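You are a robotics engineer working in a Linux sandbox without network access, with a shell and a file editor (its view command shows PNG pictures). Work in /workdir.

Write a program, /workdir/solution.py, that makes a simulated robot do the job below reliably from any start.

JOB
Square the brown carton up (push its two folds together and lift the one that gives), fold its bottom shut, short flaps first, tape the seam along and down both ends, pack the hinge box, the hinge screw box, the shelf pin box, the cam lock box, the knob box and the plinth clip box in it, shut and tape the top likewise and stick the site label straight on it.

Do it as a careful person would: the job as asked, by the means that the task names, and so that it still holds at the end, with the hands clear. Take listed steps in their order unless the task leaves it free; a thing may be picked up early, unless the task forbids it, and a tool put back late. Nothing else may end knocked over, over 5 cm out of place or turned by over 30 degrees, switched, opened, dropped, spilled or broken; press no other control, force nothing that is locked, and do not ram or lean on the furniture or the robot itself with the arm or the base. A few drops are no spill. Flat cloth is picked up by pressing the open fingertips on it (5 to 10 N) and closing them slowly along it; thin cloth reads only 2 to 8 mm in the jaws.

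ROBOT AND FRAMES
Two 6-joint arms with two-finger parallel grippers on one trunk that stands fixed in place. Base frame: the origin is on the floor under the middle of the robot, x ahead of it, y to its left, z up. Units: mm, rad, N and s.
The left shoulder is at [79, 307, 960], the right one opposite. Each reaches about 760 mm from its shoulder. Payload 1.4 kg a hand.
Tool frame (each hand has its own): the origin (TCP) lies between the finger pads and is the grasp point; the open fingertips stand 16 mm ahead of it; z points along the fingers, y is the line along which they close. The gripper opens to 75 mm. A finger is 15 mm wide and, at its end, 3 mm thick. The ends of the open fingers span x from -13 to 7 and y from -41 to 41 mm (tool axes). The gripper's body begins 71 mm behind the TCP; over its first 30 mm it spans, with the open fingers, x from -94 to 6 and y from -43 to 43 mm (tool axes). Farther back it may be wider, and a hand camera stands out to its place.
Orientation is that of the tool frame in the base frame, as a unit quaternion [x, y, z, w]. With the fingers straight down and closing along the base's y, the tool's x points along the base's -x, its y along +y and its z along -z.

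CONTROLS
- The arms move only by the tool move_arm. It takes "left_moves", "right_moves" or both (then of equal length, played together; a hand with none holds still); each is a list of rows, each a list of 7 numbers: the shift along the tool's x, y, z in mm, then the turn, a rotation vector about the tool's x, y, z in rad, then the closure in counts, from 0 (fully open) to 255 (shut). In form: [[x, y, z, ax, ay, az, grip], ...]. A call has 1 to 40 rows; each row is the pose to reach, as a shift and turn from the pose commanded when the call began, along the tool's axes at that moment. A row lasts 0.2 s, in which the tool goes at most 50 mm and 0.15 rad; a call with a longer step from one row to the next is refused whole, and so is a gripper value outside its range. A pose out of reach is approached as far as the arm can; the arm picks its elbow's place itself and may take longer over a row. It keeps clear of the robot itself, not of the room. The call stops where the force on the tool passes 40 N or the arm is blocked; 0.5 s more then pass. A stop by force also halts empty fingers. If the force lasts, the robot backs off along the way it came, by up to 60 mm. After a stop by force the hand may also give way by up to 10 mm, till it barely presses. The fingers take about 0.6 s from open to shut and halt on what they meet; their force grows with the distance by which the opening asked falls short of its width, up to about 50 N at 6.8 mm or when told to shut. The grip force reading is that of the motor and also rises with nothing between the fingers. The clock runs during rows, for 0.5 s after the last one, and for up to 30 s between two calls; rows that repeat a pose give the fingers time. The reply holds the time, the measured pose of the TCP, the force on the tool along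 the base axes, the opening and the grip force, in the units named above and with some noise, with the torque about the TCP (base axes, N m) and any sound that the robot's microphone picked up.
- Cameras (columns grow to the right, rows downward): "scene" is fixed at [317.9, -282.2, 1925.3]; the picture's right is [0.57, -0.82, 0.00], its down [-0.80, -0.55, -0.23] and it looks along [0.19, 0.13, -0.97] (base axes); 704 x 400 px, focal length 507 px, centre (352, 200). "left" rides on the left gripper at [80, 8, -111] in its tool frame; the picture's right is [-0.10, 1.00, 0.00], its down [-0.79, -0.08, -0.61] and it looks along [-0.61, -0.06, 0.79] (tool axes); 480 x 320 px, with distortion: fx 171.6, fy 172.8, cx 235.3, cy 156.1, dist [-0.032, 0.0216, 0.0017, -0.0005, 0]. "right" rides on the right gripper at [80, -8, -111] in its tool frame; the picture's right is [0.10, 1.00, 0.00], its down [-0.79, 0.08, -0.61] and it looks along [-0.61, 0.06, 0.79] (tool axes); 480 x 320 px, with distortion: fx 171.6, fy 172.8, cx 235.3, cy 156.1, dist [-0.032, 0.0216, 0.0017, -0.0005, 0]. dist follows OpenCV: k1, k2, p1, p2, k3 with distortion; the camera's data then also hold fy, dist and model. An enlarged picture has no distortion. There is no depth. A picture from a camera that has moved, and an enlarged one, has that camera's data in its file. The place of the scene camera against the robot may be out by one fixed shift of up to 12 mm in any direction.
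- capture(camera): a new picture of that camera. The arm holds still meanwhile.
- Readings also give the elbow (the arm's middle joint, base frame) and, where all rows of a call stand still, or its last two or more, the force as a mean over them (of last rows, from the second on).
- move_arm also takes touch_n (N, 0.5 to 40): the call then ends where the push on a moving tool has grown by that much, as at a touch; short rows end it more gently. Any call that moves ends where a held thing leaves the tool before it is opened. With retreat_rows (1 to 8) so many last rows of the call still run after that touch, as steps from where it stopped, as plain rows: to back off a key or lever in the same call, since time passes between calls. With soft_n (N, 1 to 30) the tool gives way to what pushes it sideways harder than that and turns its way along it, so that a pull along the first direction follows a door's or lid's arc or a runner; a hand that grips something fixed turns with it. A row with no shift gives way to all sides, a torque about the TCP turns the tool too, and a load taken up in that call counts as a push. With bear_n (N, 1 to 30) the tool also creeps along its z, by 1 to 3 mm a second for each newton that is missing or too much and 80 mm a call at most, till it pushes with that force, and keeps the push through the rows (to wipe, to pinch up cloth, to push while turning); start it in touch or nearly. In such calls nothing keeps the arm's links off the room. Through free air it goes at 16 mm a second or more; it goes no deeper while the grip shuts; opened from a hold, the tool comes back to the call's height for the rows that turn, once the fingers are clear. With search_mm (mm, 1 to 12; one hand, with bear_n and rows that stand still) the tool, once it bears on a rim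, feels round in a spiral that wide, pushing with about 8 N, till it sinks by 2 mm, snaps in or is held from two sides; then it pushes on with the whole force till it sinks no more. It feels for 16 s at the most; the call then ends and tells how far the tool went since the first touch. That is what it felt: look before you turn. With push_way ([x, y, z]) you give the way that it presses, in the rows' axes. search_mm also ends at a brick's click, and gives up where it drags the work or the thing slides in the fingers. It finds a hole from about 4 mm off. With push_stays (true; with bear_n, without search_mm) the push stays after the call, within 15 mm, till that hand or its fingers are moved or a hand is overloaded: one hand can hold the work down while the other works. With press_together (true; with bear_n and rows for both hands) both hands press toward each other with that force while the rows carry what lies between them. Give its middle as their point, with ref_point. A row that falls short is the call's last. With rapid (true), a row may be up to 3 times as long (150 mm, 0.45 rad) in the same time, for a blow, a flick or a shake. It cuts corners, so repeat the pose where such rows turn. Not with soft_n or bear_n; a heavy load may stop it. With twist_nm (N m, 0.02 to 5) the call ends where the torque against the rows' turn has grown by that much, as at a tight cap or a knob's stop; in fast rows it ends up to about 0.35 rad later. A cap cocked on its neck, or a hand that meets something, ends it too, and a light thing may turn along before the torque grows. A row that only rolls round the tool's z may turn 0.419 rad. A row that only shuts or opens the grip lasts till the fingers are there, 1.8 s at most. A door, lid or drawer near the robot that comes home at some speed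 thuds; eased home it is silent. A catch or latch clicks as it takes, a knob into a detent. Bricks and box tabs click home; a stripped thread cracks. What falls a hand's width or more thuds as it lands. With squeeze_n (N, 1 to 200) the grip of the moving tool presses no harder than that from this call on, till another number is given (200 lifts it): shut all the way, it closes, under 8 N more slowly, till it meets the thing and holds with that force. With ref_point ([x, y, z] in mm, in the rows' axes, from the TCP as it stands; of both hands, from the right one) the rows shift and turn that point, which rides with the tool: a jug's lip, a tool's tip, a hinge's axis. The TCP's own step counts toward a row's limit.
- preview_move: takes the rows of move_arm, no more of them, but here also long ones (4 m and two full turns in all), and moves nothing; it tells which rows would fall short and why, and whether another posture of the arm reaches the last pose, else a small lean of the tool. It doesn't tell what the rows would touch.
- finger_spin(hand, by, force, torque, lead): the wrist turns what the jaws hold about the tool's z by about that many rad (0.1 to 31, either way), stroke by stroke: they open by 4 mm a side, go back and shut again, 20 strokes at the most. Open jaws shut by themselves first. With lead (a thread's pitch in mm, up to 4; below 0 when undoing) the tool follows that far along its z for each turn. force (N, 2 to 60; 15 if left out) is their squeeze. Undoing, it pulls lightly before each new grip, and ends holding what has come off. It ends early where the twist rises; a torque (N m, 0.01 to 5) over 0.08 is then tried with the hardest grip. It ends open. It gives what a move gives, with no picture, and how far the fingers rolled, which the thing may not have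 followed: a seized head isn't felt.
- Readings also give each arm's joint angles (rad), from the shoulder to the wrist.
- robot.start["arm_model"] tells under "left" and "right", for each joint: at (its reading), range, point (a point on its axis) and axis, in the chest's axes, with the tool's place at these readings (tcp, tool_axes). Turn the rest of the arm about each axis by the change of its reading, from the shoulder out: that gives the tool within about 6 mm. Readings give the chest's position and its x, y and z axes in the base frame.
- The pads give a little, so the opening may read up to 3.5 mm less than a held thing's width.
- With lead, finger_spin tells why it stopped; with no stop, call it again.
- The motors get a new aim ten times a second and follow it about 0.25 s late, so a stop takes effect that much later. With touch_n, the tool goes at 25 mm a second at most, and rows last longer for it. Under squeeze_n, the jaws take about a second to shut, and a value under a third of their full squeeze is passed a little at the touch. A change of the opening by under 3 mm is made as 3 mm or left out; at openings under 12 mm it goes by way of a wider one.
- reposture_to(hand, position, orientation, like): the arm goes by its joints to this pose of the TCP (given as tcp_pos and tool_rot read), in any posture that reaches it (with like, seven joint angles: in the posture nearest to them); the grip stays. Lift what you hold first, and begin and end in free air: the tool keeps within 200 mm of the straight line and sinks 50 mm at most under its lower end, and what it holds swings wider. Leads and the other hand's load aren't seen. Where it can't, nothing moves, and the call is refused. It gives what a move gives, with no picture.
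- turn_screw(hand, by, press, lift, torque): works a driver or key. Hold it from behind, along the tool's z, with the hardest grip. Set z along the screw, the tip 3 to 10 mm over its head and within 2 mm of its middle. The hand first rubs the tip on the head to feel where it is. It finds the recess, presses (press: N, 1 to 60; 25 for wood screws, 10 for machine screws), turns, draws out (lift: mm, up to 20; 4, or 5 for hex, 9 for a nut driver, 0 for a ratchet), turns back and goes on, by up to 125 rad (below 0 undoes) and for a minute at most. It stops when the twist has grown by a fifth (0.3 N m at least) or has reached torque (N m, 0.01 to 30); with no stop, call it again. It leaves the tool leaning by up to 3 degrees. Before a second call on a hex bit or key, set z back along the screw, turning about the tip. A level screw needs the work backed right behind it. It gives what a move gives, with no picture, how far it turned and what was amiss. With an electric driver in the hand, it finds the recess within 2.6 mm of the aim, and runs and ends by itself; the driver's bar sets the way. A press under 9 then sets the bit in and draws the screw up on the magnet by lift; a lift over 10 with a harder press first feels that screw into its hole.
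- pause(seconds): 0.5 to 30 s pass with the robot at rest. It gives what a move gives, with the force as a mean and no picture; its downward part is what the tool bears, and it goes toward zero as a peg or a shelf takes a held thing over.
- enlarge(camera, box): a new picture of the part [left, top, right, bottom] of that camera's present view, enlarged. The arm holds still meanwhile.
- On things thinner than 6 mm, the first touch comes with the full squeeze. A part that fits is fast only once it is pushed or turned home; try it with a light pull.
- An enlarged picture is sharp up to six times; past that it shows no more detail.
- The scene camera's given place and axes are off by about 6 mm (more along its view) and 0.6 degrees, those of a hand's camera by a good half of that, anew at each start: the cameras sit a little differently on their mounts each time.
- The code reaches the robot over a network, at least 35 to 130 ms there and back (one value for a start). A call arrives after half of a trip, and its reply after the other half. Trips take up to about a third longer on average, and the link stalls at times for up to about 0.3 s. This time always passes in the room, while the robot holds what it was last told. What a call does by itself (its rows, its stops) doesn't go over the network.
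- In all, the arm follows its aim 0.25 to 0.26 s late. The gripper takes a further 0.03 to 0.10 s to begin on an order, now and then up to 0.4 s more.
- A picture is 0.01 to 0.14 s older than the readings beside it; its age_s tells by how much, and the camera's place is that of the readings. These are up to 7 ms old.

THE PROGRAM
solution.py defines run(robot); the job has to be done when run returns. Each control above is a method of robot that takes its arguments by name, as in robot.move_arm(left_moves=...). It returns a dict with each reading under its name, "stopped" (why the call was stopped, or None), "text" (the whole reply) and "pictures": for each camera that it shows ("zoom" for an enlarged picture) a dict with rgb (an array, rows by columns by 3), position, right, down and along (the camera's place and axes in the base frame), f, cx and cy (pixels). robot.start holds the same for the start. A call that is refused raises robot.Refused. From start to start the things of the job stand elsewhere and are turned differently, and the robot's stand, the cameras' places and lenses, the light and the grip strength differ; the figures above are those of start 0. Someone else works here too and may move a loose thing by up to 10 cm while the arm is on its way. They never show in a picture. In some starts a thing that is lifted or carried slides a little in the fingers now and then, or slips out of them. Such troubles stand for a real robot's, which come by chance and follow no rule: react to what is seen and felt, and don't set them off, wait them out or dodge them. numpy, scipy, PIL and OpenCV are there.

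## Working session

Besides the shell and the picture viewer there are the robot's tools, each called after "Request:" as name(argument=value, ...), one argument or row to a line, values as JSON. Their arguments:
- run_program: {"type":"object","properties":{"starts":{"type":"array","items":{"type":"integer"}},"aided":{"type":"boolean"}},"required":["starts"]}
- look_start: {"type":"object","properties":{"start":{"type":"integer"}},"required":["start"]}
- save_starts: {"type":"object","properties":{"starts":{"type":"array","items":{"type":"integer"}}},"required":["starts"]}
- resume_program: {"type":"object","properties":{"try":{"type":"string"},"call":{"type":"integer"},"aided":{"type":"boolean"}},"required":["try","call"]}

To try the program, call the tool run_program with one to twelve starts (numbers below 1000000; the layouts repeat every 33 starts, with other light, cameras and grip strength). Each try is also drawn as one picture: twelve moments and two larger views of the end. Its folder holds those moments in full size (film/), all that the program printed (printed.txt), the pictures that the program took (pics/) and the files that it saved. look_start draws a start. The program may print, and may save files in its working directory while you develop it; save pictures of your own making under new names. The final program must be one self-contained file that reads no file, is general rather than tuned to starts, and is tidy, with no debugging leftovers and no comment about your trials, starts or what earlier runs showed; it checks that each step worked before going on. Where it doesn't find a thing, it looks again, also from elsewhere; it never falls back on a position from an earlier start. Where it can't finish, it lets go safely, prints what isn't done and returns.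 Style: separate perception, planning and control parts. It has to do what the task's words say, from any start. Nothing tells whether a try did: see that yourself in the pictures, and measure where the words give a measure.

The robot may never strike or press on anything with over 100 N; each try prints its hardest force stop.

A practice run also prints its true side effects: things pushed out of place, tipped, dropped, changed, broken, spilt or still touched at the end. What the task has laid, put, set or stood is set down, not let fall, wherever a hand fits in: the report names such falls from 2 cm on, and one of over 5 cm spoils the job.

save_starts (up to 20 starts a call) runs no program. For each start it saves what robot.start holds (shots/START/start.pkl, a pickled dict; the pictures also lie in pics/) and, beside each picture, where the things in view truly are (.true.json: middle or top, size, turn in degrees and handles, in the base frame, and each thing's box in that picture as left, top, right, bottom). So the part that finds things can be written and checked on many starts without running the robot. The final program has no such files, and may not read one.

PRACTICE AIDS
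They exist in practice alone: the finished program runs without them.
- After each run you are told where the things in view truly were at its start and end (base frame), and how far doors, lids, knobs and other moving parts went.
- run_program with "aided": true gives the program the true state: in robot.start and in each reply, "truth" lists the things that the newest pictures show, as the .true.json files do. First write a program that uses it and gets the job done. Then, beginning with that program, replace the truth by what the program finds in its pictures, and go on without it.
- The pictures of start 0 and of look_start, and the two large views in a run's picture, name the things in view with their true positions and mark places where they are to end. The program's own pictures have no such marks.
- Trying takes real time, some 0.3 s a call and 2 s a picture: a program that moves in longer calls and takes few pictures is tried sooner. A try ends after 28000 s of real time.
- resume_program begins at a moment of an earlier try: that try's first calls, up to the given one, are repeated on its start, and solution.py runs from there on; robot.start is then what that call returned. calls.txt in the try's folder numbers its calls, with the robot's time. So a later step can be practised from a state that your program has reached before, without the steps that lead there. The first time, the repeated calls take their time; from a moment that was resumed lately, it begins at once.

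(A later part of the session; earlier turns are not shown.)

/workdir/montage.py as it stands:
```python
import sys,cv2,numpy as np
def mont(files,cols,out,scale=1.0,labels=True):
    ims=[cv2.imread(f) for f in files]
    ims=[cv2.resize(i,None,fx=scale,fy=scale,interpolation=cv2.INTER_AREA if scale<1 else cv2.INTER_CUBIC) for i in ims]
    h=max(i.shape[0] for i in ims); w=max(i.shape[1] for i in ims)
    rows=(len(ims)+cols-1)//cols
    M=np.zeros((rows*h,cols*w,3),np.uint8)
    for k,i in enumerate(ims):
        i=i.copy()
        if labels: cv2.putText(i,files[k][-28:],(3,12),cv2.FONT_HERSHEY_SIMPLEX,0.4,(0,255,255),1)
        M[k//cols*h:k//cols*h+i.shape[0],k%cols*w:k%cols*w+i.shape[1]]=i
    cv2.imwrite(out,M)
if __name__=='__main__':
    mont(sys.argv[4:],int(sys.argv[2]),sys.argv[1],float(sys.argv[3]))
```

Request:
run_program(
  starts=[0,1,2,3,4,5,6,7],
  aided=true,
)

```text
start 0: the program ran to its end; ended at 436 s after 275 calls; force stops 0; side effects: none; picture: runs/069_start0/film.png
truly, at the start (base frame, mm): hinge box middle [407.0, 112.0, 758.0], turned -112.0 degrees; brown carton inside top [500.0, -270.0, 828.0], turned -90.0 degrees; hinge screw box middle [386.0, -28.0, 756.0], turned 164.0 degrees; shelf pin box middle [461.0, -96.0, 754.0], turned -159.0 degrees; cam lock box middle [628.0, 78.0, 757.0], turned -86.0 degrees; knob box middle [531.0, 67.0, 759.0], turned -2.0 degrees; plinth clip box middle [542.0, -88.0, 757.0], turned -89.0 degrees; site label middle [665.0, -25.0, 815.0], turned -90.0 degrees; brown carton left bottom flap middle [455.0, -235.0, 749.0], turned to 0.0 degrees (shut 90.0, open 0.0); brown carton front bottom flap middle [451.0, -270.0, 742.0], turned to 0.0 degrees (shut 90.0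, open 0.0); brown carton left wall middle [545.0, -235.0, 749.0], turned to 2.0 degrees (shut 90.0, open 0.0); brown carton back bottom flap middle [451.0, -440.0, 752.0], turned to 0.0 degrees (shut 90.0, open 0.0); brown carton back wall middle [545.0, -440.0, 752.0], turned to 178.0 degrees (shut 90.0, open 0.0); brown carton left top flap middle [635.0, -235.0, 749.0], turned to 0.0 degrees (shut 90.0, open 0.0); brown carton front top flap middle [639.0, -270.0, 742.0], turned to 0.0 degrees (shut 90.0, open 0.0)
truly, at the end (base frame, mm): brown carton middle [349.0, -284.0, 876.0], turned -70.0 degrees; hinge box middle [407.0, 112.0, 758.0], turned -112.0 degrees; brown carton inside top [430.0, -254.0, 921.0], turned -70.0 degrees; hinge screw box middle [386.0, -28.0, 756.0], turned 164.0 degrees; shelf pin box middle [456.0, -85.0, 754.0], turned -161.0 degrees; cam lock box middle [628.0, 78.0, 757.0], turned -86.0 degrees; knob box middle [531.0, 67.0, 759.0], turned -2.0 degrees; plinth clip box middle [542.0, -88.0, 757.0], turned -89.0 degrees; site label middle [665.0, -25.0, 815.0], turned -90.0 degrees; brown carton front bottom flap middle [381.0, -272.0, 953.0], turned to 53.2 degrees (shut 90.0, open 0.0); brown carton left bottom flap middle [403.0, -183.0, 924.0], turned to 88.9 degrees (shut 90.0, open 0.0); brown carton back bottom flap middle [481.0, -241.0, 953.0], turned to 53.4 degrees (shut 90.0, open 0.0); brown carton left wall middle [389.0, -142.0, 876.0], turned to 87.9 degrees (shut 90.0, open 0.0); brown carton right bottom flap middle [460.0, -330.0, 923.0], turned to 90.8 degrees (shut 90.0, open 0.0); brown carton right wall middle [473.0, -371.0, 876.0], turned to 87.9 degrees (shut 90.0, open 0.0); brown carton back wall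 middle [514.0, -229.0, 876.0], turned to 92.1 degrees (shut 90.0, open 0.0)
truly, parts that move: brown carton left bottom flap turns from 90 (shut) to 0 (open) degrees: 0 at the start, 0 to 165.2 on the way, 88.9 at the end; brown carton front bottom flap turns from 90 (shut) to 0 (open) degrees: 0 at the start, -1.5 to 90.3 on the way, 53.2 at the end; brown carton left wall turns from 90 (shut) to 0 (open) degrees: 2 at the start, 2 to 135 on the way, 87.9 at the end; brown carton back bottom flap turns from 90 (shut) to 0 (open) degrees: 0 at the start, -1.5 to 90.3 on the way, 53.4 at the end; brown carton back wall turns from 90 (shut) to 0 (open) degrees: 178 at the start, 45 to 178 on the way, 92.1 at the end; brown carton left top flap turns from 90 (shut) to 0 (open) degrees: 0 at the start, 0 to 1.5 on the way, 1.4 at the end; brown carton front top flap turns from 90 (shut) to 0 (open) degrees: 0 at the start, -1 to 2.1 on the way, -0.5 at the end; brown carton back top flap turns from 90 (shut) to 0 (open) degrees: 0 at the start, 0 to 2.9 on the way, 2.8 at the end
Trying again, since stopped in row 15 (left hand): the arm was blocked (hand on something outside); the commanded pose is now the measured one.
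Trying again, since the long flaps do not lie flat.
Trying again, since the long flaps do not lie flat.
Stopped, since the long flaps do not lie flat. Not done: tape the bottom, turn the carton over, pack the boxes, fold the top, tape the top, put the tape gun back, stick the label on, smooth the label down, take the hands away.

start 1: the program ran to its end; ended at 487 s after 289 calls; force stops 0; side effects: site carton back bottom is still touched; site carton front bottom is still touched; picture: runs/069_start1/film.png
truly, at the start (base frame, mm): brown carton middle [385.0, -95.0, 742.0], turned -93.0 degrees; hinge box middle [336.0, 270.0, 758.0], turned -89.0 degrees; brown carton inside top [340.0, -92.0, 828.0], turned -93.0 degrees; hinge screw box middle [264.0, 112.0, 756.0], turned 108.0 degrees; shelf pin box middle [404.0, 91.0, 754.0], turned -110.0 degrees; cam lock box middle [299.0, 385.0, 757.0], turned -45.0 degrees; knob box middle [438.0, 189.0, 759.0], turned 79.0 degrees; plinth clip box middle [453.0, 321.0, 757.0], turned -178.0 degrees; site label middle [574.0, 140.0, 815.0], turned -70.0 degrees; brown carton left bottom flap middle [297.0, -55.0, 749.0], turned to 0.0 degrees (shut 90.0, open 0.0); brown carton front bottom flap middle [291.0, -90.0, 742.0], turned to 0.0 degrees (shut 90.0, open 0.0); brown carton left wall middle [387.0, -60.0, 749.0], turned to 2.0 degrees (shut 90.0, open 0.0); brown carton back bottom flap middle [282.0, -260.0, 752.0], turned to 0.0 degrees (shut 90.0, open 0.0); brown carton left top flap middle [476.0, -64.0, 749.0], turned to 0.0 degrees (shut 90.0, open 0.0); brown carton front top flap middle [479.0, -100.0, 742.0], turned to 0.0 degrees (shut 90.0, open 0.0); brown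 carton back wall middle [376.0, -264.0, 752.0], turned to 178.0 degrees (shut 90.0, open 0.0)
truly, at the end (base frame, mm): brown carton middle [314.0, -222.0, 876.0], turned -56.0 degrees; hinge box middle [336.0, 270.0, 758.0], turned -89.0 degrees; brown carton inside top [387.0, -174.0, 921.0], turned -56.0 degrees; hinge screw box middle [264.0, 112.0, 756.0], turned 108.0 degrees; shelf pin box middle [404.0, 91.0, 754.0], turned -110.0 degrees; cam lock box middle [299.0, 385.0, 757.0], turned -45.0 degrees; knob box middle [438.0, 189.0, 759.0], turned 79.0 degrees; plinth clip box middle [453.0, 321.0, 757.0], turned -178.0 degrees; site label middle [574.0, 140.0, 815.0], turned -70.0 degrees; brown carton left bottom flap middle [343.0, -112.0, 923.0], turned to 90.0 degrees (shut 90.0, open 0.0); brown carton left wall middle [321.0, -75.0, 876.0], turned to 87.7 degrees (shut 90.0, open 0.0); brown carton front bottom flap middle [350.0, -198.0, 927.0], turned to 90.3 degrees (shut 90.0, open 0.0); brown carton right bottom flap middle [433.0, -241.0, 923.0], turned to 90.1 degrees (shut 90.0, open 0.0); brown carton back bottom flap middle [427.0, -155.0, 927.0], turned to 90.3 degrees (shut 90.0, open 0.0); brown carton back wall middle [462.0, -131.0, 876.0], turned to 92.3 degrees (shut 90.0, open 0.0); brown carton left top flap middle [321.0, -75.0, 787.0], turned to -0.0 degrees (shut 90.0, open 0.0)
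truly, parts that move: brown carton left bottom flap turns from 90 (shut) to 0 (open) degrees: 0 at the start, 0 to 155.2 on the way, 90 at the end; brown carton front bottom flap turns from 90 (shut) to 0 (open) degrees: 0 at the start, -1.5 to 90.3 on the way, 90.3 at the end; brown carton left wall turns from 90 (shut) to 0 (open) degrees: 2 at the start, 2 to 135 on the way, 87.7 at the end; brown carton back bottom flap turns from 90 (shut) to 0 (open) degrees: 0 at the start, -4 to 90.3 on the way, 90.3 at the end; brown carton left top flap turns from 90 (shut) to 0 (open) degrees: 0 at the start, 0 to 0 on the way, -0 at the end; brown carton front top flap turns from 90 (shut) to 0 (open) degrees: 0 at the start, 0 to 2 on the way, 0.8 at the end; brown carton back wall turns from 90 (shut) to 0 (open) degrees: 178 at the start, 45 to 178 on the way, 92.3 at the end; brown carton back top flap turns from 90 (shut) to 0 (open) degrees: 0 at the start, 0 to 1.4 on the way, 1.4 at the end
Trying again, since the long flaps do not lie flat.
Trying again, since the long flaps do not lie flat.
Trying again, since the long flaps do not lie flat.
Stopped, since left hand out of reach, approached as far as the arm can: row 9 (row 9: the arm would meet the robot's body; short by 6.0 mm and 0.017 rad). Not done: tape the bottom, turn the carton over, pack the boxes, fold the top, tape the top, put the tape gun back, stick the label on, smooth the label down, take the hands away.

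start 2: the program ran to its end; ended at 444 s after 278 calls; force stops 0; side effects: none; picture: runs/069_start2/film.png
truly, at the start (base frame, mm): brown carton middle [481.0, -240.0, 742.0], turned -76.0 degrees; hinge box middle [548.0, 54.0, 758.0], turned -91.0 degrees; brown carton inside top [437.0, -250.0, 828.0], turned -76.0 degrees; hinge screw box middle [421.0, 53.0, 756.0], turned 4.0 degrees; shelf pin box middle [445.0, -51.0, 754.0], turned 4.0 degrees; cam lock box middle [676.0, 164.0, 757.0], turned 67.0 degrees; knob box middle [525.0, 242.0, 759.0], turned 78.0 degrees; plinth clip box middle [547.0, -47.0, 757.0], turned 71.0 degrees; site label middle [668.0, 19.0, 815.0], turned -98.0 degrees; brown carton left bottom flap middle [385.0, -227.0, 749.0], turned to 0.0 degrees (shut 90.0, open 0.0); brown carton front bottom flap middle [389.0, -262.0, 742.0], turned to 0.0 degrees (shut 90.0, open 0.0); brown carton left wall middle [472.0, -205.0, 749.0], turned to 2.0 degrees (shut 90.0, open 0.0); brown carton left top flap middle [560.0, -184.0, 749.0], turned to 0.0 degrees (shut 90.0, open 0.0); brown carton back bottom flap middle [429.0, -427.0, 752.0], turned to 0.0 degrees (shut 90.0, open 0.0); brown carton front top flap middle [572.0, -218.0, 742.0], turned to 0.0 degrees (shut 90.0, open 0.0); brown carton back wall middle [521.0, -405.0, 752.0], turned to 178.0 degrees (shut 90.0, open 0.0)
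truly, at the end (base frame, mm): brown carton middle [311.0, -193.0, 871.0], turned -82.0 degrees; hinge box middle [548.0, 54.0, 758.0], turned -91.0 degrees; brown carton inside top [396.0, -180.0, 919.0], turned -82.0 degrees; hinge screw box middle [421.0, 53.0, 756.0], turned 4.0 degrees; shelf pin box middle [435.0, -26.0, 754.0], turned 8.0 degrees; cam lock box middle [676.0, 164.0, 757.0], turned 67.0 degrees; knob box middle [525.0, 242.0, 759.0], turned 78.0 degrees; plinth clip box middle [547.0, -47.0, 757.0], turned 71.0 degrees; site label middle [668.0, 19.0, 815.0], turned -98.0 degrees; brown carton left bottom flap middle [383.0, -106.0, 920.0], turned to 90.3 degrees (shut 90.0, open 0.0); brown carton back bottom flap middle [452.0, -179.0, 958.0], turned to 42.8 degrees (shut 90.0, open 0.0); brown carton front bottom flap middle [343.0, -188.0, 949.0], turned to 53.4 degrees (shut 90.0, open 0.0); brown carton left wall middle [380.0, -63.0, 874.0], turned to 87.7 degrees (shut 90.0, open 0.0); brown carton right bottom flap middle [409.0, -261.0, 921.0], turned to 90.4 degrees (shut 90.0, open 0.0); brown carton right wall middle [415.0, -304.0, 875.0], turned to 87.7 degrees (shut 90.0, open 0.0); brown carton back wall middle [484.0, -175.0, 877.0], turned to 92.3 degrees (shut 90.0, open 0.0)
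truly, parts that move: brown carton left bottom flap turns from 90 (shut) to 0 (open) degrees: 0 at the start, 0 to 158.8 on the way, 90.3 at the end; brown carton front bottom flap turns from 90 (shut) to 0 (open) degrees: 0 at the start, -1.5 to 90.3 on the way, 53.4 at the end; brown carton left wall turns from 90 (shut) to 0 (open) degrees: 2 at the start, 2 to 135 on the way, 87.7 at the end; brown carton left top flap turns from 90 (shut) to 0 (open) degrees: 0 at the start, -0.2 to 2.3 on the way, 1.9 at the end; brown carton back bottom flap turns from 90 (shut) to 0 (open) degrees: 0 at the start, -2.8 to 90.3 on the way, 42.8 at the end; brown carton front top flap turns from 90 (shut) to 0 (open) degrees: 0 at the start, -0.9 to 7.7 on the way, 2.4 at the end; brown carton back wall turns from 90 (shut) to 0 (open) degrees: 178 at the start, 45 to 178 on the way, 92.3 at the end; brown carton back top flap turns from 90 (shut) to 0 (open) degrees: 0 at the start, -0.2 to 2.4 on the way, 1 at the end
Trying again, since the long flaps do not lie flat.
Trying again, since the long flaps do not lie flat.
Trying again, since the long flaps do not lie flat.
Stopped, since the long flaps do not lie flat. Not done: tape the bottom, turn the carton over, pack the boxes, fold the top, tape the top, put the tape gun back, stick the label on, smooth the label down, take the hands away.

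start 3: the program ran to its end; ended at 460 s after 275 calls; force stops 0; side effects: none; picture: runs/069_start3/film.png
truly, at the start (base frame, mm): brown carton middle [518.0, -265.0, 742.0], turned -86.0 degrees; hinge box middle [443.0, 200.0, 758.0], turned -129.0 degrees; brown carton inside top [473.0, -268.0, 828.0], turned -86.0 degrees; hinge screw box middle [398.0, 26.0, 756.0], turned -151.0 degrees; shelf pin box middle [428.0, -93.0, 754.0], turned -96.0 degrees; cam lock box middle [556.0, 168.0, 757.0], turned -64.0 degrees; knob box middle [546.0, 57.0, 759.0], turned -117.0 degrees; plinth clip box middle [525.0, -75.0, 757.0], turned -117.0 degrees; site label middle [726.0, -72.0, 815.0], turned -62.0 degrees; brown carton left bottom flap middle [426.0, -236.0, 749.0], turned to 0.0 degrees (shut 90.0, open 0.0); brown carton front bottom flap middle [424.0, -271.0, 742.0], turned to 0.0 degrees (shut 90.0, open 0.0); brown carton left wall middle [516.0, -230.0, 749.0], turned to 2.0 degrees (shut 90.0, open 0.0); brown carton back bottom flap middle [436.0, -441.0, 752.0], turned to 0.0 degrees (shut 90.0, open 0.0); brown carton back wall middle [529.0, -434.0, 752.0], turned to 178.0 degrees (shut 90.0, open 0.0); brown carton left top flap middle [605.0, -224.0, 749.0], turned to 0.0 degrees (shut 90.0, open 0.0); brown carton front top flap middle [611.0, -259.0, 742.0], turned to 0.0 degrees (shut 90.0, open 0.0)
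truly, at the end (base frame, mm): brown carton middle [394.0, -286.0, 876.0], turned -59.0 degrees; hinge box middle [443.0, 200.0, 758.0], turned -129.0 degrees; brown carton inside top [468.0, -242.0, 921.0], turned -59.0 degrees; hinge screw box middle [398.0, 26.0, 756.0], turned -151.0 degrees; shelf pin box middle [425.0, -89.0, 754.0], turned -94.0 degrees; cam lock box middle [556.0, 168.0, 757.0], turned -64.0 degrees; knob box middle [546.0, 57.0, 759.0], turned -117.0 degrees; plinth clip box middle [525.0, -75.0, 757.0], turned -117.0 degrees; site label middle [726.0, -72.0, 815.0], turned -62.0 degrees; brown carton front bottom flap middle [423.0, -268.0, 953.0], turned to 53.2 degrees (shut 90.0, open 0.0); brown carton left bottom flap middle [429.0, -177.0, 924.0], turned to 88.9 degrees (shut 90.0, open 0.0); brown carton left wall middle [408.0, -139.0, 876.0], turned to 87.9 degrees (shut 90.0, open 0.0); brown carton back bottom flap middle [516.0, -220.0, 953.0], turned to 53.4 degrees (shut 90.0, open 0.0); brown carton right bottom flap middle [511.0, -311.0, 920.0], turned to 93.7 degrees (shut 90.0, open 0.0); brown carton right wall middle [532.0, -349.0, 876.0], turned to 87.9 degrees (shut 90.0, open 0.0); brown carton back wall middle [546.0, -203.0, 876.0], turned to 92.1 degrees (shut 90.0, open 0.0)
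truly, parts that move: brown carton left bottom flap turns from 90 (shut) to 0 (open) degrees: 0 at the start, 0 to 156.3 on the way, 88.9 at the end; brown carton front bottom flap turns from 90 (shut) to 0 (open) degrees: 0 at the start, -1.5 to 90.3 on the way, 53.2 at the end; brown carton left wall turns from 90 (shut) to 0 (open) degrees: 2 at the start, 2 to 135 on the way, 87.9 at the end; brown carton back bottom flap turns from 90 (shut) to 0 (open) degrees: 0 at the start, -2.2 to 90.3 on the way, 53.4 at the end; brown carton back wall turns from 90 (shut) to 0 (open) degrees: 178 at the start, 45 to 178 on the way, 92.1 at the end; brown carton left top flap turns from 90 (shut) to 0 (open) degrees: 0 at the start, 0 to 0.5 on the way, 0.5 at the end; brown carton front top flap turns from 90 (shut) to 0 (open) degrees: 0 at the start, -7.2 to 2.7 on the way, 1.4 at the end; brown carton back top flap turns from 90 (shut) to 0 (open) degrees: 0 at the start, 0 to 1.6 on the way, 1.6 at the end
Trying again, since stopped in row 15 (left hand): the arm was blocked (hand on something outside); the commanded pose is now the measured one.
Trying again, since the long flaps do not lie flat.
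Trying again, since the long flaps do not lie flat.
Stopped, since the long flaps do not lie flat. Not done: tape the bottom, turn the carton over, pack the boxes, fold the top, tape the top, put the tape gun back, stick the label on, smooth the label down, take the hands away.

start 4: the program ran to its end; ended at 891 s after 585 calls; force stops 0; side effects: none; picture: runs/069_start4/film.png
truly, at the start (base frame, mm): brown carton middle [477.0, -218.0, 742.0], turned -90.0 degrees; hinge box middle [575.0, 232.0, 758.0], turned 59.0 degrees; brown carton inside top [432.0, -218.0, 828.0], turned -90.0 degrees; hinge screw box middle [467.0, 20.0, 756.0], turned 159.0 degrees; shelf pin box middle [348.0, 40.0, 754.0], turned 98.0 degrees; cam lock box middle [464.0, 226.0, 757.0], turned 9.0 degrees; knob box middle [354.0, 206.0, 759.0], turned 80.0 degrees; plinth clip box middle [454.0, 121.0, 757.0], turned -38.0 degrees; site label middle [616.0, 72.0, 815.0], turned -103.0 degrees; brown carton left bottom flap middle [387.0, -183.0, 749.0], turned to 0.0 degrees (shut 90.0, open 0.0); brown carton front bottom flap middle [383.0, -218.0, 742.0], turned to 0.0 degrees (shut 90.0, open 0.0); brown carton left wall middle [477.0, -183.0, 749.0], turned to 2.0 degrees (shut 90.0, open 0.0); brown carton back bottom flap middle [383.0, -388.0, 752.0], turned to 0.0 degrees (shut 90.0, open 0.0); brown carton back wall middle [477.0, -388.0, 752.0], turned to 178.0 degrees (shut 90.0, open 0.0); brown carton left top flap middle [567.0, -183.0, 749.0], turned to 0.0 degrees (shut 90.0, open 0.0); brown carton front top flap middle [570.0, -218.0, 742.0], turned to 0.0 degrees (shut 90.0, open 0.0)
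truly, at the end (base frame, mm): brown carton middle [563.0, -248.0, 792.0], turned -73.0 degrees; hinge box middle [467.0, -351.0, 765.0], turned 18.0 degrees; brown carton inside top [480.0, -273.0, 748.0], turned -73.0 degrees; hinge screw box middle [532.0, -337.0, 763.0], turned 16.0 degrees; shelf pin box middle [441.0, -283.0, 757.0], turned 21.0 degrees; cam lock box middle [505.0, -268.0, 762.0], turned -161.0 degrees; knob box middle [449.0, -290.0, 798.0], turned 20.0 degrees; plinth clip box middle [509.0, -280.0, 797.0], turned -160.0 degrees; site label middle [616.0, 72.0, 815.0], turned -103.0 degrees; brown carton back top flap middle [410.0, -295.0, 884.0], turned to 18.2 degrees (shut 90.0, open 0.0); brown carton front top flap middle [538.0, -256.0, 877.0], turned to 37.7 degrees (shut 90.0, open 0.0); brown carton right top flap middle [502.0, -349.0, 842.0], turned to 85.7 degrees (shut 90.0, open 0.0); brown carton left wall middle [445.0, -157.0, 792.0], turned to 89.6 degrees (shut 90.0, open 0.0); brown carton left top flap middle [458.0, -198.0, 842.0], turned to 86.6 degrees (shut 90.0, open 0.0); brown carton right wall middle [515.0, -390.0, 792.0], turned to 89.6 degrees (shut 90.0, open 0.0); brown carton back wall middle [397.0, -299.0, 792.0], turned to 90.4 degrees (shut 90.0, open 0.0)
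truly, parts that move: brown carton left bottom flap turns from 90 (shut) to 0 (open) degrees: 0 at the start, 0 to 164.9 on the way, 89.7 at the end; brown carton front bottom flap turns from 90 (shut) to 0 (open) degrees: 0 at the start, -1.5 to 90.3 on the way, 90 at the end; brown carton left wall turns from 90 (shut) to 0 (open) degrees: 2 at the start, 2 to 135 on the way, 89.6 at the end; brown carton back bottom flap turns from 90 (shut) to 0 (open) degrees: 0 at the start, -6.8 to 90.3 on the way, 90 at the end; brown carton back wall turns from 90 (shut) to 0 (open) degrees: 178 at the start, 45 to 178 on the way, 90.4 at the end; brown carton left top flap turns from 90 (shut) to 0 (open) degrees: 0 at the start, -1.5 to 163 on the way, 86.6 at the end; brown carton front top flap turns from 90 (shut) to 0 (open) degrees: 0 at the start, -2 to 78.8 on the way, 37.7 at the end; brown carton back top flap turns from 90 (shut) to 0 (open) degrees: 0 at the start, -0.5 to 48.4 on the way, 18.2 at the end
Trying again, since the fingers did not close on the hinge box as they should.
Trying again, since the hinge box is not where it was.
Trying again, since stopped in row 15 (left hand): the arm was blocked; the commanded pose is now the measured one.
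Trying again, since the fingers missed the flap.
Trying again, since the fingers missed the flap.
Stopped, since the fingers missed the flap. Not done: tape the top, put the tape gun back, stick the label on, smooth the label down, take the hands away.

start 5: the program ran to its end; ended at 462 s after 288 calls; force stops 0; side effects: none; picture: runs/069_start5/film.png
truly, at the start (base frame, mm): brown carton middle [491.0, -179.0, 742.0], turned -87.0 degrees; hinge box middle [349.0, 276.0, 758.0], turned 18.0 degrees; brown carton inside top [446.0, -181.0, 828.0], turned -87.0 degrees; hinge screw box middle [313.0, 66.0, 756.0], turned 134.0 degrees; shelf pin box middle [443.0, 217.0, 754.0], turned -127.0 degrees; cam lock box middle [551.0, 258.0, 757.0], turned -156.0 degrees; knob box middle [423.0, 130.0, 759.0], turned -94.0 degrees; plinth clip box middle [450.0, 45.0, 757.0], turned 151.0 degrees; site label middle [556.0, 46.0, 815.0], turned -104.0 degrees; brown carton left bottom flap middle [399.0, -149.0, 749.0], turned to 0.0 degrees (shut 90.0, open 0.0); brown carton front bottom flap middle [397.0, -184.0, 742.0], turned to 0.0 degrees (shut 90.0, open 0.0); brown carton left wall middle [489.0, -144.0, 749.0], turned to 2.0 degrees (shut 90.0, open 0.0); brown carton left top flap middle [579.0, -139.0, 749.0], turned to 0.0 degrees (shut 90.0, open 0.0); brown carton back bottom flap middle [406.0, -354.0, 752.0], turned to 0.0 degrees (shut 90.0, open 0.0); label feeder middle [582.0, 40.0, 777.0], turned -104.0 degrees; brown carton front top flap middle [584.0, -174.0, 742.0], turned to 0.0 degrees (shut 90.0, open 0.0)
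truly, at the end (base frame, mm): brown carton middle [307.0, -186.0, 876.0], turned -49.0 degrees; hinge box middle [349.0, 276.0, 758.0], turned 18.0 degrees; brown carton inside top [372.0, -129.0, 921.0], turned -49.0 degrees; hinge screw box middle [313.0, 66.0, 756.0], turned 134.0 degrees; shelf pin box middle [443.0, 217.0, 754.0], turned -127.0 degrees; cam lock box middle [551.0, 258.0, 757.0], turned -156.0 degrees; knob box middle [423.0, 130.0, 759.0], turned -94.0 degrees; plinth clip box middle [450.0, 45.0, 757.0], turned 151.0 degrees; site label middle [556.0, 46.0, 815.0], turned -104.0 degrees; brown carton left bottom flap middle [321.0, -73.0, 924.0], turned to 88.9 degrees (shut 90.0, open 0.0); brown carton left wall middle [294.0, -40.0, 876.0], turned to 87.8 degrees (shut 90.0, open 0.0); brown carton front bottom flap middle [333.0, -163.0, 953.0], turned to 53.4 degrees (shut 90.0, open 0.0); brown carton back bottom flap middle [415.0, -99.0, 953.0], turned to 53.4 degrees (shut 90.0, open 0.0); brown carton right bottom flap middle [427.0, -189.0, 921.0], turned to 92.3 degrees (shut 90.0, open 0.0); brown carton right wall middle [455.0, -223.0, 876.0], turned to 87.8 degrees (shut 90.0, open 0.0); brown carton back wall middle [441.0, -76.0, 876.0], turned to 92.2 degrees (shut 90.0, open 0.0)
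truly, parts that move: brown carton left bottom flap turns from 90 (shut) to 0 (open) degrees: 0 at the start, 0 to 159.4 on the way, 88.9 at the end; brown carton front bottom flap turns from 90 (shut) to 0 (open) degrees: 0 at the start, -1.5 to 90.3 on the way, 53.4 at the end; brown carton left wall turns from 90 (shut) to 0 (open) degrees: 2 at the start, 2 to 135 on the way, 87.8 at the end; brown carton left top flap turns from 90 (shut) to 0 (open) degrees: 0 at the start, 0 to 0 on the way, 0 at the end; brown carton back bottom flap turns from 90 (shut) to 0 (open) degrees: 0 at the start, -4.7 to 90.3 on the way, 53.4 at the end; brown carton front top flap turns from 90 (shut) to 0 (open) degrees: 0 at the start, 0 to 2.4 on the way, 0.6 at the end; brown carton back wall turns from 90 (shut) to 0 (open) degrees: 178 at the start, 45 to 178 on the way, 92.2 at the end; brown carton back top flap turns from 90 (shut) to 0 (open) degrees: 0 at the start, -0.3 to 1.8 on the way, 1.8 at the end
Trying again, since the long flaps do not lie flat.
Trying again, since the long flaps do not lie flat.
Trying again, since the long flaps do not lie flat.
Stopped, since the long flaps do not lie flat. Not done: tape the bottom, turn the carton over, pack the boxes, fold the top, tape the top, put the tape gun back, stick the label on, smooth the label down, take the hands away.

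start 6: the program ran to its end; ended at 712 s after 454 calls; force stops 0; side effects: none; picture: runs/069_start6/film.png
truly, at the start (base frame, mm): brown carton middle [459.0, -214.0, 742.0], turned -100.0 degrees; hinge box middle [340.0, 280.0, 758.0], turned -74.0 degrees; brown carton inside top [415.0, -207.0, 828.0], turned -100.0 degrees; hinge screw box middle [466.0, 149.0, 756.0], turned -168.0 degrees; shelf pin box middle [394.0, 94.0, 754.0], turned 2.0 degrees; cam lock box middle [480.0, 8.0, 757.0], turned 107.0 degrees; knob box middle [643.0, 168.0, 759.0], turned 159.0 degrees; plinth clip box middle [318.0, 106.0, 757.0], turned 102.0 degrees; site label middle [610.0, 3.0, 815.0], turned -55.0 degrees; brown carton left bottom flap middle [376.0, -164.0, 749.0], turned to 0.0 degrees (shut 90.0, open 0.0); brown carton front bottom flap middle [366.0, -198.0, 742.0], turned to 0.0 degrees (shut 90.0, open 0.0); brown carton left wall middle [465.0, -180.0, 749.0], turned to 2.0 degrees (shut 90.0, open 0.0); brown carton back bottom flap middle [338.0, -366.0, 752.0], turned to 0.0 degrees (shut 90.0, open 0.0); brown carton left top flap middle [553.0, -195.0, 749.0], turned to 0.0 degrees (shut 90.0, open 0.0); brown carton front top flap middle [551.0, -230.0, 742.0], turned to 0.0 degrees (shut 90.0, open 0.0); brown carton back wall middle [430.0, -382.0, 752.0], turned to 178.0 degrees (shut 90.0, open 0.0)
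truly, at the end (base frame, mm): brown carton middle [534.0, -228.0, 792.0], turned -68.0 degrees; hinge box middle [450.0, -338.0, 765.0], turned -158.0 degrees; brown carton inside top [453.0, -260.0, 748.0], turned -68.0 degrees; hinge screw box middle [512.0, -318.0, 763.0], turned -158.0 degrees; shelf pin box middle [425.0, -270.0, 760.0], turned 23.0 degrees; cam lock box middle [479.0, -250.0, 763.0], turned 22.0 degrees; knob box middle [643.0, 168.0, 759.0], turned 159.0 degrees; plinth clip box middle [338.0, 173.0, 762.0], turned 86.0 degrees; site label middle [610.0, 3.0, 815.0], turned -55.0 degrees; brown carton left top flap middle [408.0, -149.0, 882.0], turned to -0.9 degrees (shut 90.0, open 0.0); brown carton back top flap middle [374.0, -297.0, 886.0], turned to 0.0 degrees (shut 90.0, open 0.0); brown carton left wall middle [408.0, -150.0, 792.0], turned to 88.4 degrees (shut 90.0, open 0.0); brown carton back wall middle [374.0, -297.0, 792.0], turned to 91.6 degrees (shut 90.0, open 0.0); brown carton front top flap middle [533.0, -229.0, 886.0], turned to 1.4 degrees (shut 90.0, open 0.0); brown carton left bottom flap middle [426.0, -189.0, 746.0], turned to 89.9 degrees (shut 90.0, open 0.0); brown carton back bottom flap middle [414.0, -281.0, 742.0], turned to 90.2 degrees (shut 90.0, open 0.0)
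truly, parts that move: brown carton left bottom flap turns from 90 (shut) to 0 (open) degrees: 0 at the start, 0 to 165.3 on the way, 89.9 at the end; brown carton front bottom flap turns from 90 (shut) to 0 (open) degrees: 0 at the start, -1.5 to 90.3 on the way, 90.2 at the end; brown carton left wall turns from 90 (shut) to 0 (open) degrees: 2 at the start, 2 to 135 on the way, 88.4 at the end; brown carton back bottom flap turns from 90 (shut) to 0 (open) degrees: 0 at the start, -3.5 to 90.3 on the way, 90.2 at the end; brown carton left top flap turns from 90 (shut) to 0 (open) degrees: 0 at the start, -1 to 0 on the way, -0.9 at the end; brown carton front top flap turns from 90 (shut) to 0 (open) degrees: 0 at the start, -0.8 to 2.5 on the way, 1.4 at the end; brown carton back wall turns from 90 (shut) to 0 (open) degrees: 178 at the start, 45 to 178 on the way, 91.6 at the end; brown carton back top flap turns from 90 (shut) to 0 (open) degrees: 0 at the start, -0.2 to 1.5 on the way, 0 at the end
Trying again, since stopped in row 6 (right hand): the held thing left the tool; the commanded pose is now the measured one.
Trying again, since the knob box is not where it was.
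Trying again, since the fingers did not close on the plinth clip box as they should.
Trying again, since the fingers did not close on the plinth clip box as they should.
Stopped, since the fingers did not close on the plinth clip box as they should. Not done: pack the boxes, fold the top, tape the top, put the tape gun back, stick the label on, smooth the label down, take the hands away.

start 7: the program ran to its end; ended at 487 s after 294 calls; force stops 0; side effects: none; picture: runs/069_start7/film.png
truly, at the start (base frame, mm): brown carton middle [411.0, -120.0, 742.0], turned -90.0 degrees; hinge box middle [405.0, 319.0, 758.0], turned -64.0 degrees; brown carton inside top [366.0, -120.0, 828.0], turned -90.0 degrees; hinge screw box middle [342.0, 158.0, 756.0], turned 165.0 degrees; shelf pin box middle [289.0, 64.0, 754.0], turned 177.0 degrees; cam lock box middle [524.0, 317.0, 757.0], turned -144.0 degrees; knob box middle [295.0, 280.0, 759.0], turned 122.0 degrees; plinth clip box middle [437.0, 108.0, 757.0], turned -72.0 degrees; site label middle [580.0, 127.0, 815.0], turned -111.0 degrees; brown carton left bottom flap middle [321.0, -84.0, 749.0], turned to 0.0 degrees (shut 90.0, open 0.0); brown carton front bottom flap middle [317.0, -119.0, 742.0], turned to 0.0 degrees (shut 90.0, open 0.0); brown carton left wall middle [411.0, -85.0, 749.0], turned to 2.0 degrees (shut 90.0, open 0.0); brown carton back bottom flap middle [316.0, -289.0, 752.0], turned to 0.0 degrees (shut 90.0, open 0.0); brown carton left top flap middle [501.0, -86.0, 749.0], turned to 0.0 degrees (shut 90.0, open 0.0); brown carton front top flap middle [505.0, -121.0, 742.0], turned to 0.0 degrees (shut 90.0, open 0.0); brown carton back wall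 middle [410.0, -290.0, 752.0], turned to 178.0 degrees (shut 90.0, open 0.0)
truly, at the end (base frame, mm): brown carton middle [319.0, -152.0, 876.0], turned -70.0 degrees; hinge box middle [405.0, 319.0, 758.0], turned -64.0 degrees; brown carton inside top [401.0, -123.0, 921.0], turned -70.0 degrees; hinge screw box middle [342.0, 158.0, 756.0], turned 165.0 degrees; shelf pin box middle [289.0, 64.0, 754.0], turned 177.0 degrees; cam lock box middle [524.0, 317.0, 757.0], turned -144.0 degrees; knob box middle [295.0, 280.0, 759.0], turned 122.0 degrees; plinth clip box middle [437.0, 108.0, 757.0], turned -72.0 degrees; site label middle [580.0, 127.0, 815.0], turned -111.0 degrees; brown carton left bottom flap middle [374.0, -52.0, 924.0], turned to 88.9 degrees (shut 90.0, open 0.0); brown carton left wall middle [361.0, -11.0, 876.0], turned to 87.7 degrees (shut 90.0, open 0.0); brown carton back bottom flap middle [452.0, -111.0, 953.0], turned to 53.4 degrees (shut 90.0, open 0.0); brown carton front bottom flap middle [352.0, -140.0, 953.0], turned to 53.4 degrees (shut 90.0, open 0.0); brown carton right bottom flap middle [430.0, -199.0, 921.0], turned to 92.5 degrees (shut 90.0, open 0.0); brown carton back wall middle [485.0, -100.0, 876.0], turned to 92.3 degrees (shut 90.0, open 0.0); brown carton left top flap middle [361.0, -11.0, 787.0], turned to 0.0 degrees (shut 90.0, open 0.0)
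truly, parts that move: brown carton left bottom flap turns from 90 (shut) to 0 (open) degrees: 0 at the start, 0 to 161.1 on the way, 88.9 at the end; brown carton front bottom flap turns from 90 (shut) to 0 (open) degrees: 0 at the start, -1.5 to 90.3 on the way, 53.4 at the end; brown carton left wall turns from 90 (shut) to 0 (open) degrees: 2 at the start, 2 to 135 on the way, 87.7 at the end; brown carton back bottom flap turns from 90 (shut) to 0 (open) degrees: 0 at the start, -4 to 90.3 on the way, 53.4 at the end; brown carton left top flap turns from 90 (shut) to 0 (open) degrees: 0 at the start, 0 to 0 on the way, 0 at the end; brown carton front top flap turns from 90 (shut) to 0 (open) degrees: 0 at the start, -2.3 to 3.4 on the way, 1.4 at the end; brown carton back wall turns from 90 (shut) to 0 (open) degrees: 178 at the start, 45 to 178 on the way, 92.3 at the end; brown carton back top flap turns from 90 (shut) to 0 (open) degrees: 0 at the start, -0.5 to 1.4 on the way, -0.2 at the end
Trying again, since the long flaps do not lie flat.
Trying again, since the carton is not where it was.
Trying again, since the long flaps do not lie flat.
Stopped, since the long flaps do not lie flat. Not done: tape the bottom, turn the carton over, pack the boxes, fold the top, tape the top, put the tape gun back, stick the label on, smooth the label down, take the hands away.
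```

```bash
cd /workdir
for s in 0 1 2 3 4 5 6 7; do echo "--- $s"; grep 'checkpoint 09' runs/069_start$s/log.txt; sed -n '/checkpoint 09/,/TROUBLE\|checkpoint 10/p' runs/069_start$s/log.txt | grep 'pressed\|Steady\|tape \(left\|right\|scene\)\|snap' | cut -c1-100; done; sed -n '/checkpoint 19/,/TROUBLE/p' runs/069_start4/log.txt | cut -c1-170
```

```text
--- 0
== checkpoint 09 call 168 t289 -> seal
--- 1
== checkpoint 09 call 181 t333 -> seal
[200] pressed | l tip 416,-193,922 lag 67,-101,172 push 2,-2,-18 g45.0
--- 2
== checkpoint 09 call 168 t284 -> seal
[187] pressed | l tip 442,-186,922 lag 74,-95,176 push 2,-3,-19 g44.9
--- 3
== checkpoint 09 call 168 t307 -> seal
--- 4
== checkpoint 09 call 171 t296 -> seal
[190] pressed | l tip 435,-195,923 lag 77,-101,179 push -2,3,-17 g45.1
plan Steady(-105 6) 1.00
   !! 231 heard: snap
   tape left 1.00 35,36,40,42
   tape right 0.85 2,3,5,7
   tape right 1.00 12,13,14,16
--- 5
== checkpoint 09 call 179 t312 -> seal
[199] pressed | l tip 432,-186,923 lag 74,-98,177 push 1,0,-18 g44.9
--- 6
== checkpoint 09 call 168 t285 -> seal
[187] pressed | l tip 454,-193,923 lag 79,-93,182 push 0,-1,-19 g44.9
plan Steady(-105 6) 1.00
   !! 227 heard: snap
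   tape left 1.00 38,40,42,46
   tape right 0.77 17,18,20,21
   tape scene 0.87 57,59,62,66
--- 7
== checkpoint 09 call 169 t296 -> seal
[188] pressed | l tip 449,-186,922 lag 82,-94,175 push -2,3,-17 g44.9
== checkpoint 19 call 513 t808 -> seal
plan Clasp(90 90 -40) 1.00 LongFlap(12) 1.00
[518]  saw carton by srl [0.33, 0.86, 0.86, 0.86] at 461,-272/21 moved 0,-1/0.1 spread 93 flaps 83,84,0,38
[523] clasp | l tip 418,-219,895 lag 28,-32,117 push -2,5,-11 g7.3 | r tip 471,-313,877 lag 3,0,39 push 2,2,-16 g74.9
    truth: carton 555,-244,792 yaw -68.0 tilt 82, btf 48, bw 90, ftf 37, ltf 87, lw 90, rtf 87, rw 90
[526] flat | l tip 389,-159,860 lag -1,-7,-1 push -1,5,1 g19.9 | r tip 434,-323,837 lag -17,-3,44 push 2,2,-19 g45.1
[529]  saw carton by srl [0.35, 0.68, 0.68, 0.69] at 484,-271/17 moved 23,0/-3.9 spread 92 flaps 90,90,90,91
    truth: carton 563,-246,792 yaw -73.0 tilt 90, bbf 90, btf 28, bw 90, ftf 38, lbf 90, ltf 87, lw 90
   !! 531 stopped in row 15 (left hand): the arm was blocked
TROUBLE 531 stopped in row 15 (left hand): the arm was blocked; the commanded pose is now the measured one
```

```bash
cd /workdir && for s in 0 3; do sed -n '/checkpoint 09/,/TROUBLE/p' runs/069_start$s/log.txt | cut -c1-150 | grep -v 'TROUBLE\|checkp'; done; for s in 1 2 4 5 6 7; do grep -A1 -m1 'clasp |' runs/069_start$s/log.txt | tr '\n' ' ' | sed 's/lag [^ ]* //g; s/  */ /g' | cut -c1-190; done; python3 montage.py /tmp/m.png 3 0.55 runs/069_start4/peek_0524.jpg $(ls runs/069_start0/peek_017[5-9].jpg runs/069_start3/peek_017[5-9].jpg)
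```

```text
plan Clasp(78 90 -40) 1.00 LongFlap(12) 1.00
[173]  saw carton by srl [0.34, 0.75, 0.75, 0.75] at 475,-294/20 moved -1,0/-0.1 spread 88 flaps 84,86,-2,40
[178] clasp | l tip 423,-223,939 lag 15,-17,83 push -1,2,-8 g3.5 | r tip 493,-333,954 lag 15,3,33 push 1,0,-10 g74.6
    truth: carton 393,-324,876 yaw -69.0 tilt 90, bbf 56, bw 92, fbf 76, lbf 89, lw 88, rbf 91
[181] flat | l tip 403,-167,941 lag 0,-1,-7 push 0,1,1 g20.3 | r tip 482,-330,934 lag 28,13,62 push 2,0,-21 g45.4
[184]  saw carton by srl [0.39, 0.8, 0.81, 0.8] at 474,-285/21 moved -1,8/1.6 spread 88 flaps 90,90,89,90
    truth: carton 392,-318,876 yaw -69.0 tilt 90, bbf 83, bw 92, fbf 90, lbf 90, lw 88
   !! 186 stopped in row 15 (left hand): the arm was blocked (hand on something outside)
plan Clasp(78 90 -40) 1.00 LongFlap(12) 1.00
[173]  saw carton by srl [0.32, 0.75, 0.75, 0.75] at 474,-292/20 moved -1,1/-0.0 spread 89 flaps 84,84,-2,40
[178] clasp | l tip 426,-218,944 lag 19,-14,85 push -1,0,-9 g3.0 | r tip 479,-337,953 lag 2,-2,31 push 3,2,-11 g74.8
    truth: carton 414,-308,876 yaw -68.0 tilt 90, bbf 68, bw 92, fbf 74, lbf 89, lw 88, rbf 94
[181] flat | l tip 404,-164,941 lag 2,0,-9 push -1,1,1 g19.8 | r tip 467,-341,932 lag 15,0,58 push 4,2,-22 g58.0
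[184]  saw carton by srl [0.37, 0.78, 0.77, 0.62] at 491,-284/22 moved 17,8/2.0 spread 88 flaps 90,90,90,91
    truth: carton 414,-308,876 yaw -68.0 tilt 90, bbf 42, bw 92, fbf 90, lbf 90, lw 88
   !! 186 stopped in row 15 (left hand): the arm was blocked (hand on something outside)
[191] clasp | l tip 396,-190,944 push 0,2,-9 g3.0 | r tip 468,-294,951 push 0,-1,-9 g74.5 truth: carton 373,-286,876 yaw -72.0 tilt 90, bbf 55, bw 91, fbf 73, lbf 89, lw 89, rbf 90, rw 89 
[178] clasp | l tip 427,-191,945 push -1,1,-8 g3.1 | r tip 497,-300,956 push 0,0,-10 g75.0 truth: carton 399,-289,876 yaw -70.0 tilt 90, bbf 52, bw 90, fbf 74, lbf 89, lw 90, rbf 90 
[181] clasp | l tip 405,-191,939 push -1,3,-9 g3.1 | r tip 481,-291,948 push 0,-1,-9 g74.9 truth: carton 375,-287,876 yaw -70.0 tilt 90, bbf 55, bw 92, fbf 74, lbf 89, lw 88, rbf 89, rw 88 
[190] clasp | l tip 405,-185,943 push 0,1,-9 g3.0 | r tip 490,-292,951 push 0,0,-9 g74.9 truth: carton 391,-280,876 yaw -68.0 tilt 90, bbf 51, bw 91, fbf 73, lbf 89, lw 89, rbf 93, rw 89 
[178] clasp | l tip 428,-188,941 push -1,1,-9 g2.9 | r tip 497,-295,951 push 0,-1,-10 g75.0 truth: carton 389,-287,876 yaw -73.0 tilt 90, bbf 53, bw 91, fbf 74, lbf 89, lw 89, rbf 92, rw 89 
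[179] clasp | l tip 419,-184,941 push -1,1,-9 g3.1 | r tip 488,-290,952 push 0,-1,-9 g74.9 truth: carton 384,-280,876 yaw -73.0 tilt 90, bbf 54, bw 92, fbf 74, lbf 89, lw 88, rbf 93, rw 88 
```

View /tmp/m.png

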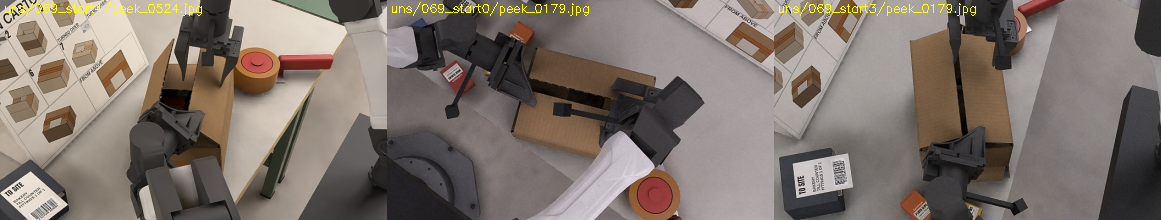

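```bash
cd /workdir && sed -n '/checkpoint 07/,/checkpoint 09/p' runs/069_start3/log.txt | cut -c1-150 | tail -5; python3 - <<'E'
import cv2,numpy as np
R='runs/069_start'
a=cv2.imread(R+'4/peek_0524.jpg')[20:330,200:520]; b=cv2.imread(R+'3/peek_0179.jpg')[0:310,200:520]
c=cv2.imread(R+'3/saw_0184.jpg')[:310,563:1043]
cv2.imwrite('/tmp/m.png',cv2.convertScaleAbs(cv2.resize(np.hstack([a,b,c]),None,fx=1.25,fy=1.25),alpha=1.5))
E
```

```text
    truth: carton 395,-311,877 yaw -70.0 tilt 90, bbf 79, bw 92, lbf 89, lw 88, rbf 94
[166]  saw carton by srl [0.32, 0.82, 0.81, 0.82] at 475,-293/20 moved 0,-3/0.1 spread 87 flaps 82,81,-2,39
    truth: carton 396,-313,876 yaw -69.0 tilt 90, bbf 41, bw 92, lbf 84, lw 88
== checkpoint 08 call 167 t306 -> straighten
== checkpoint 09 call 168 t307 -> seal
```

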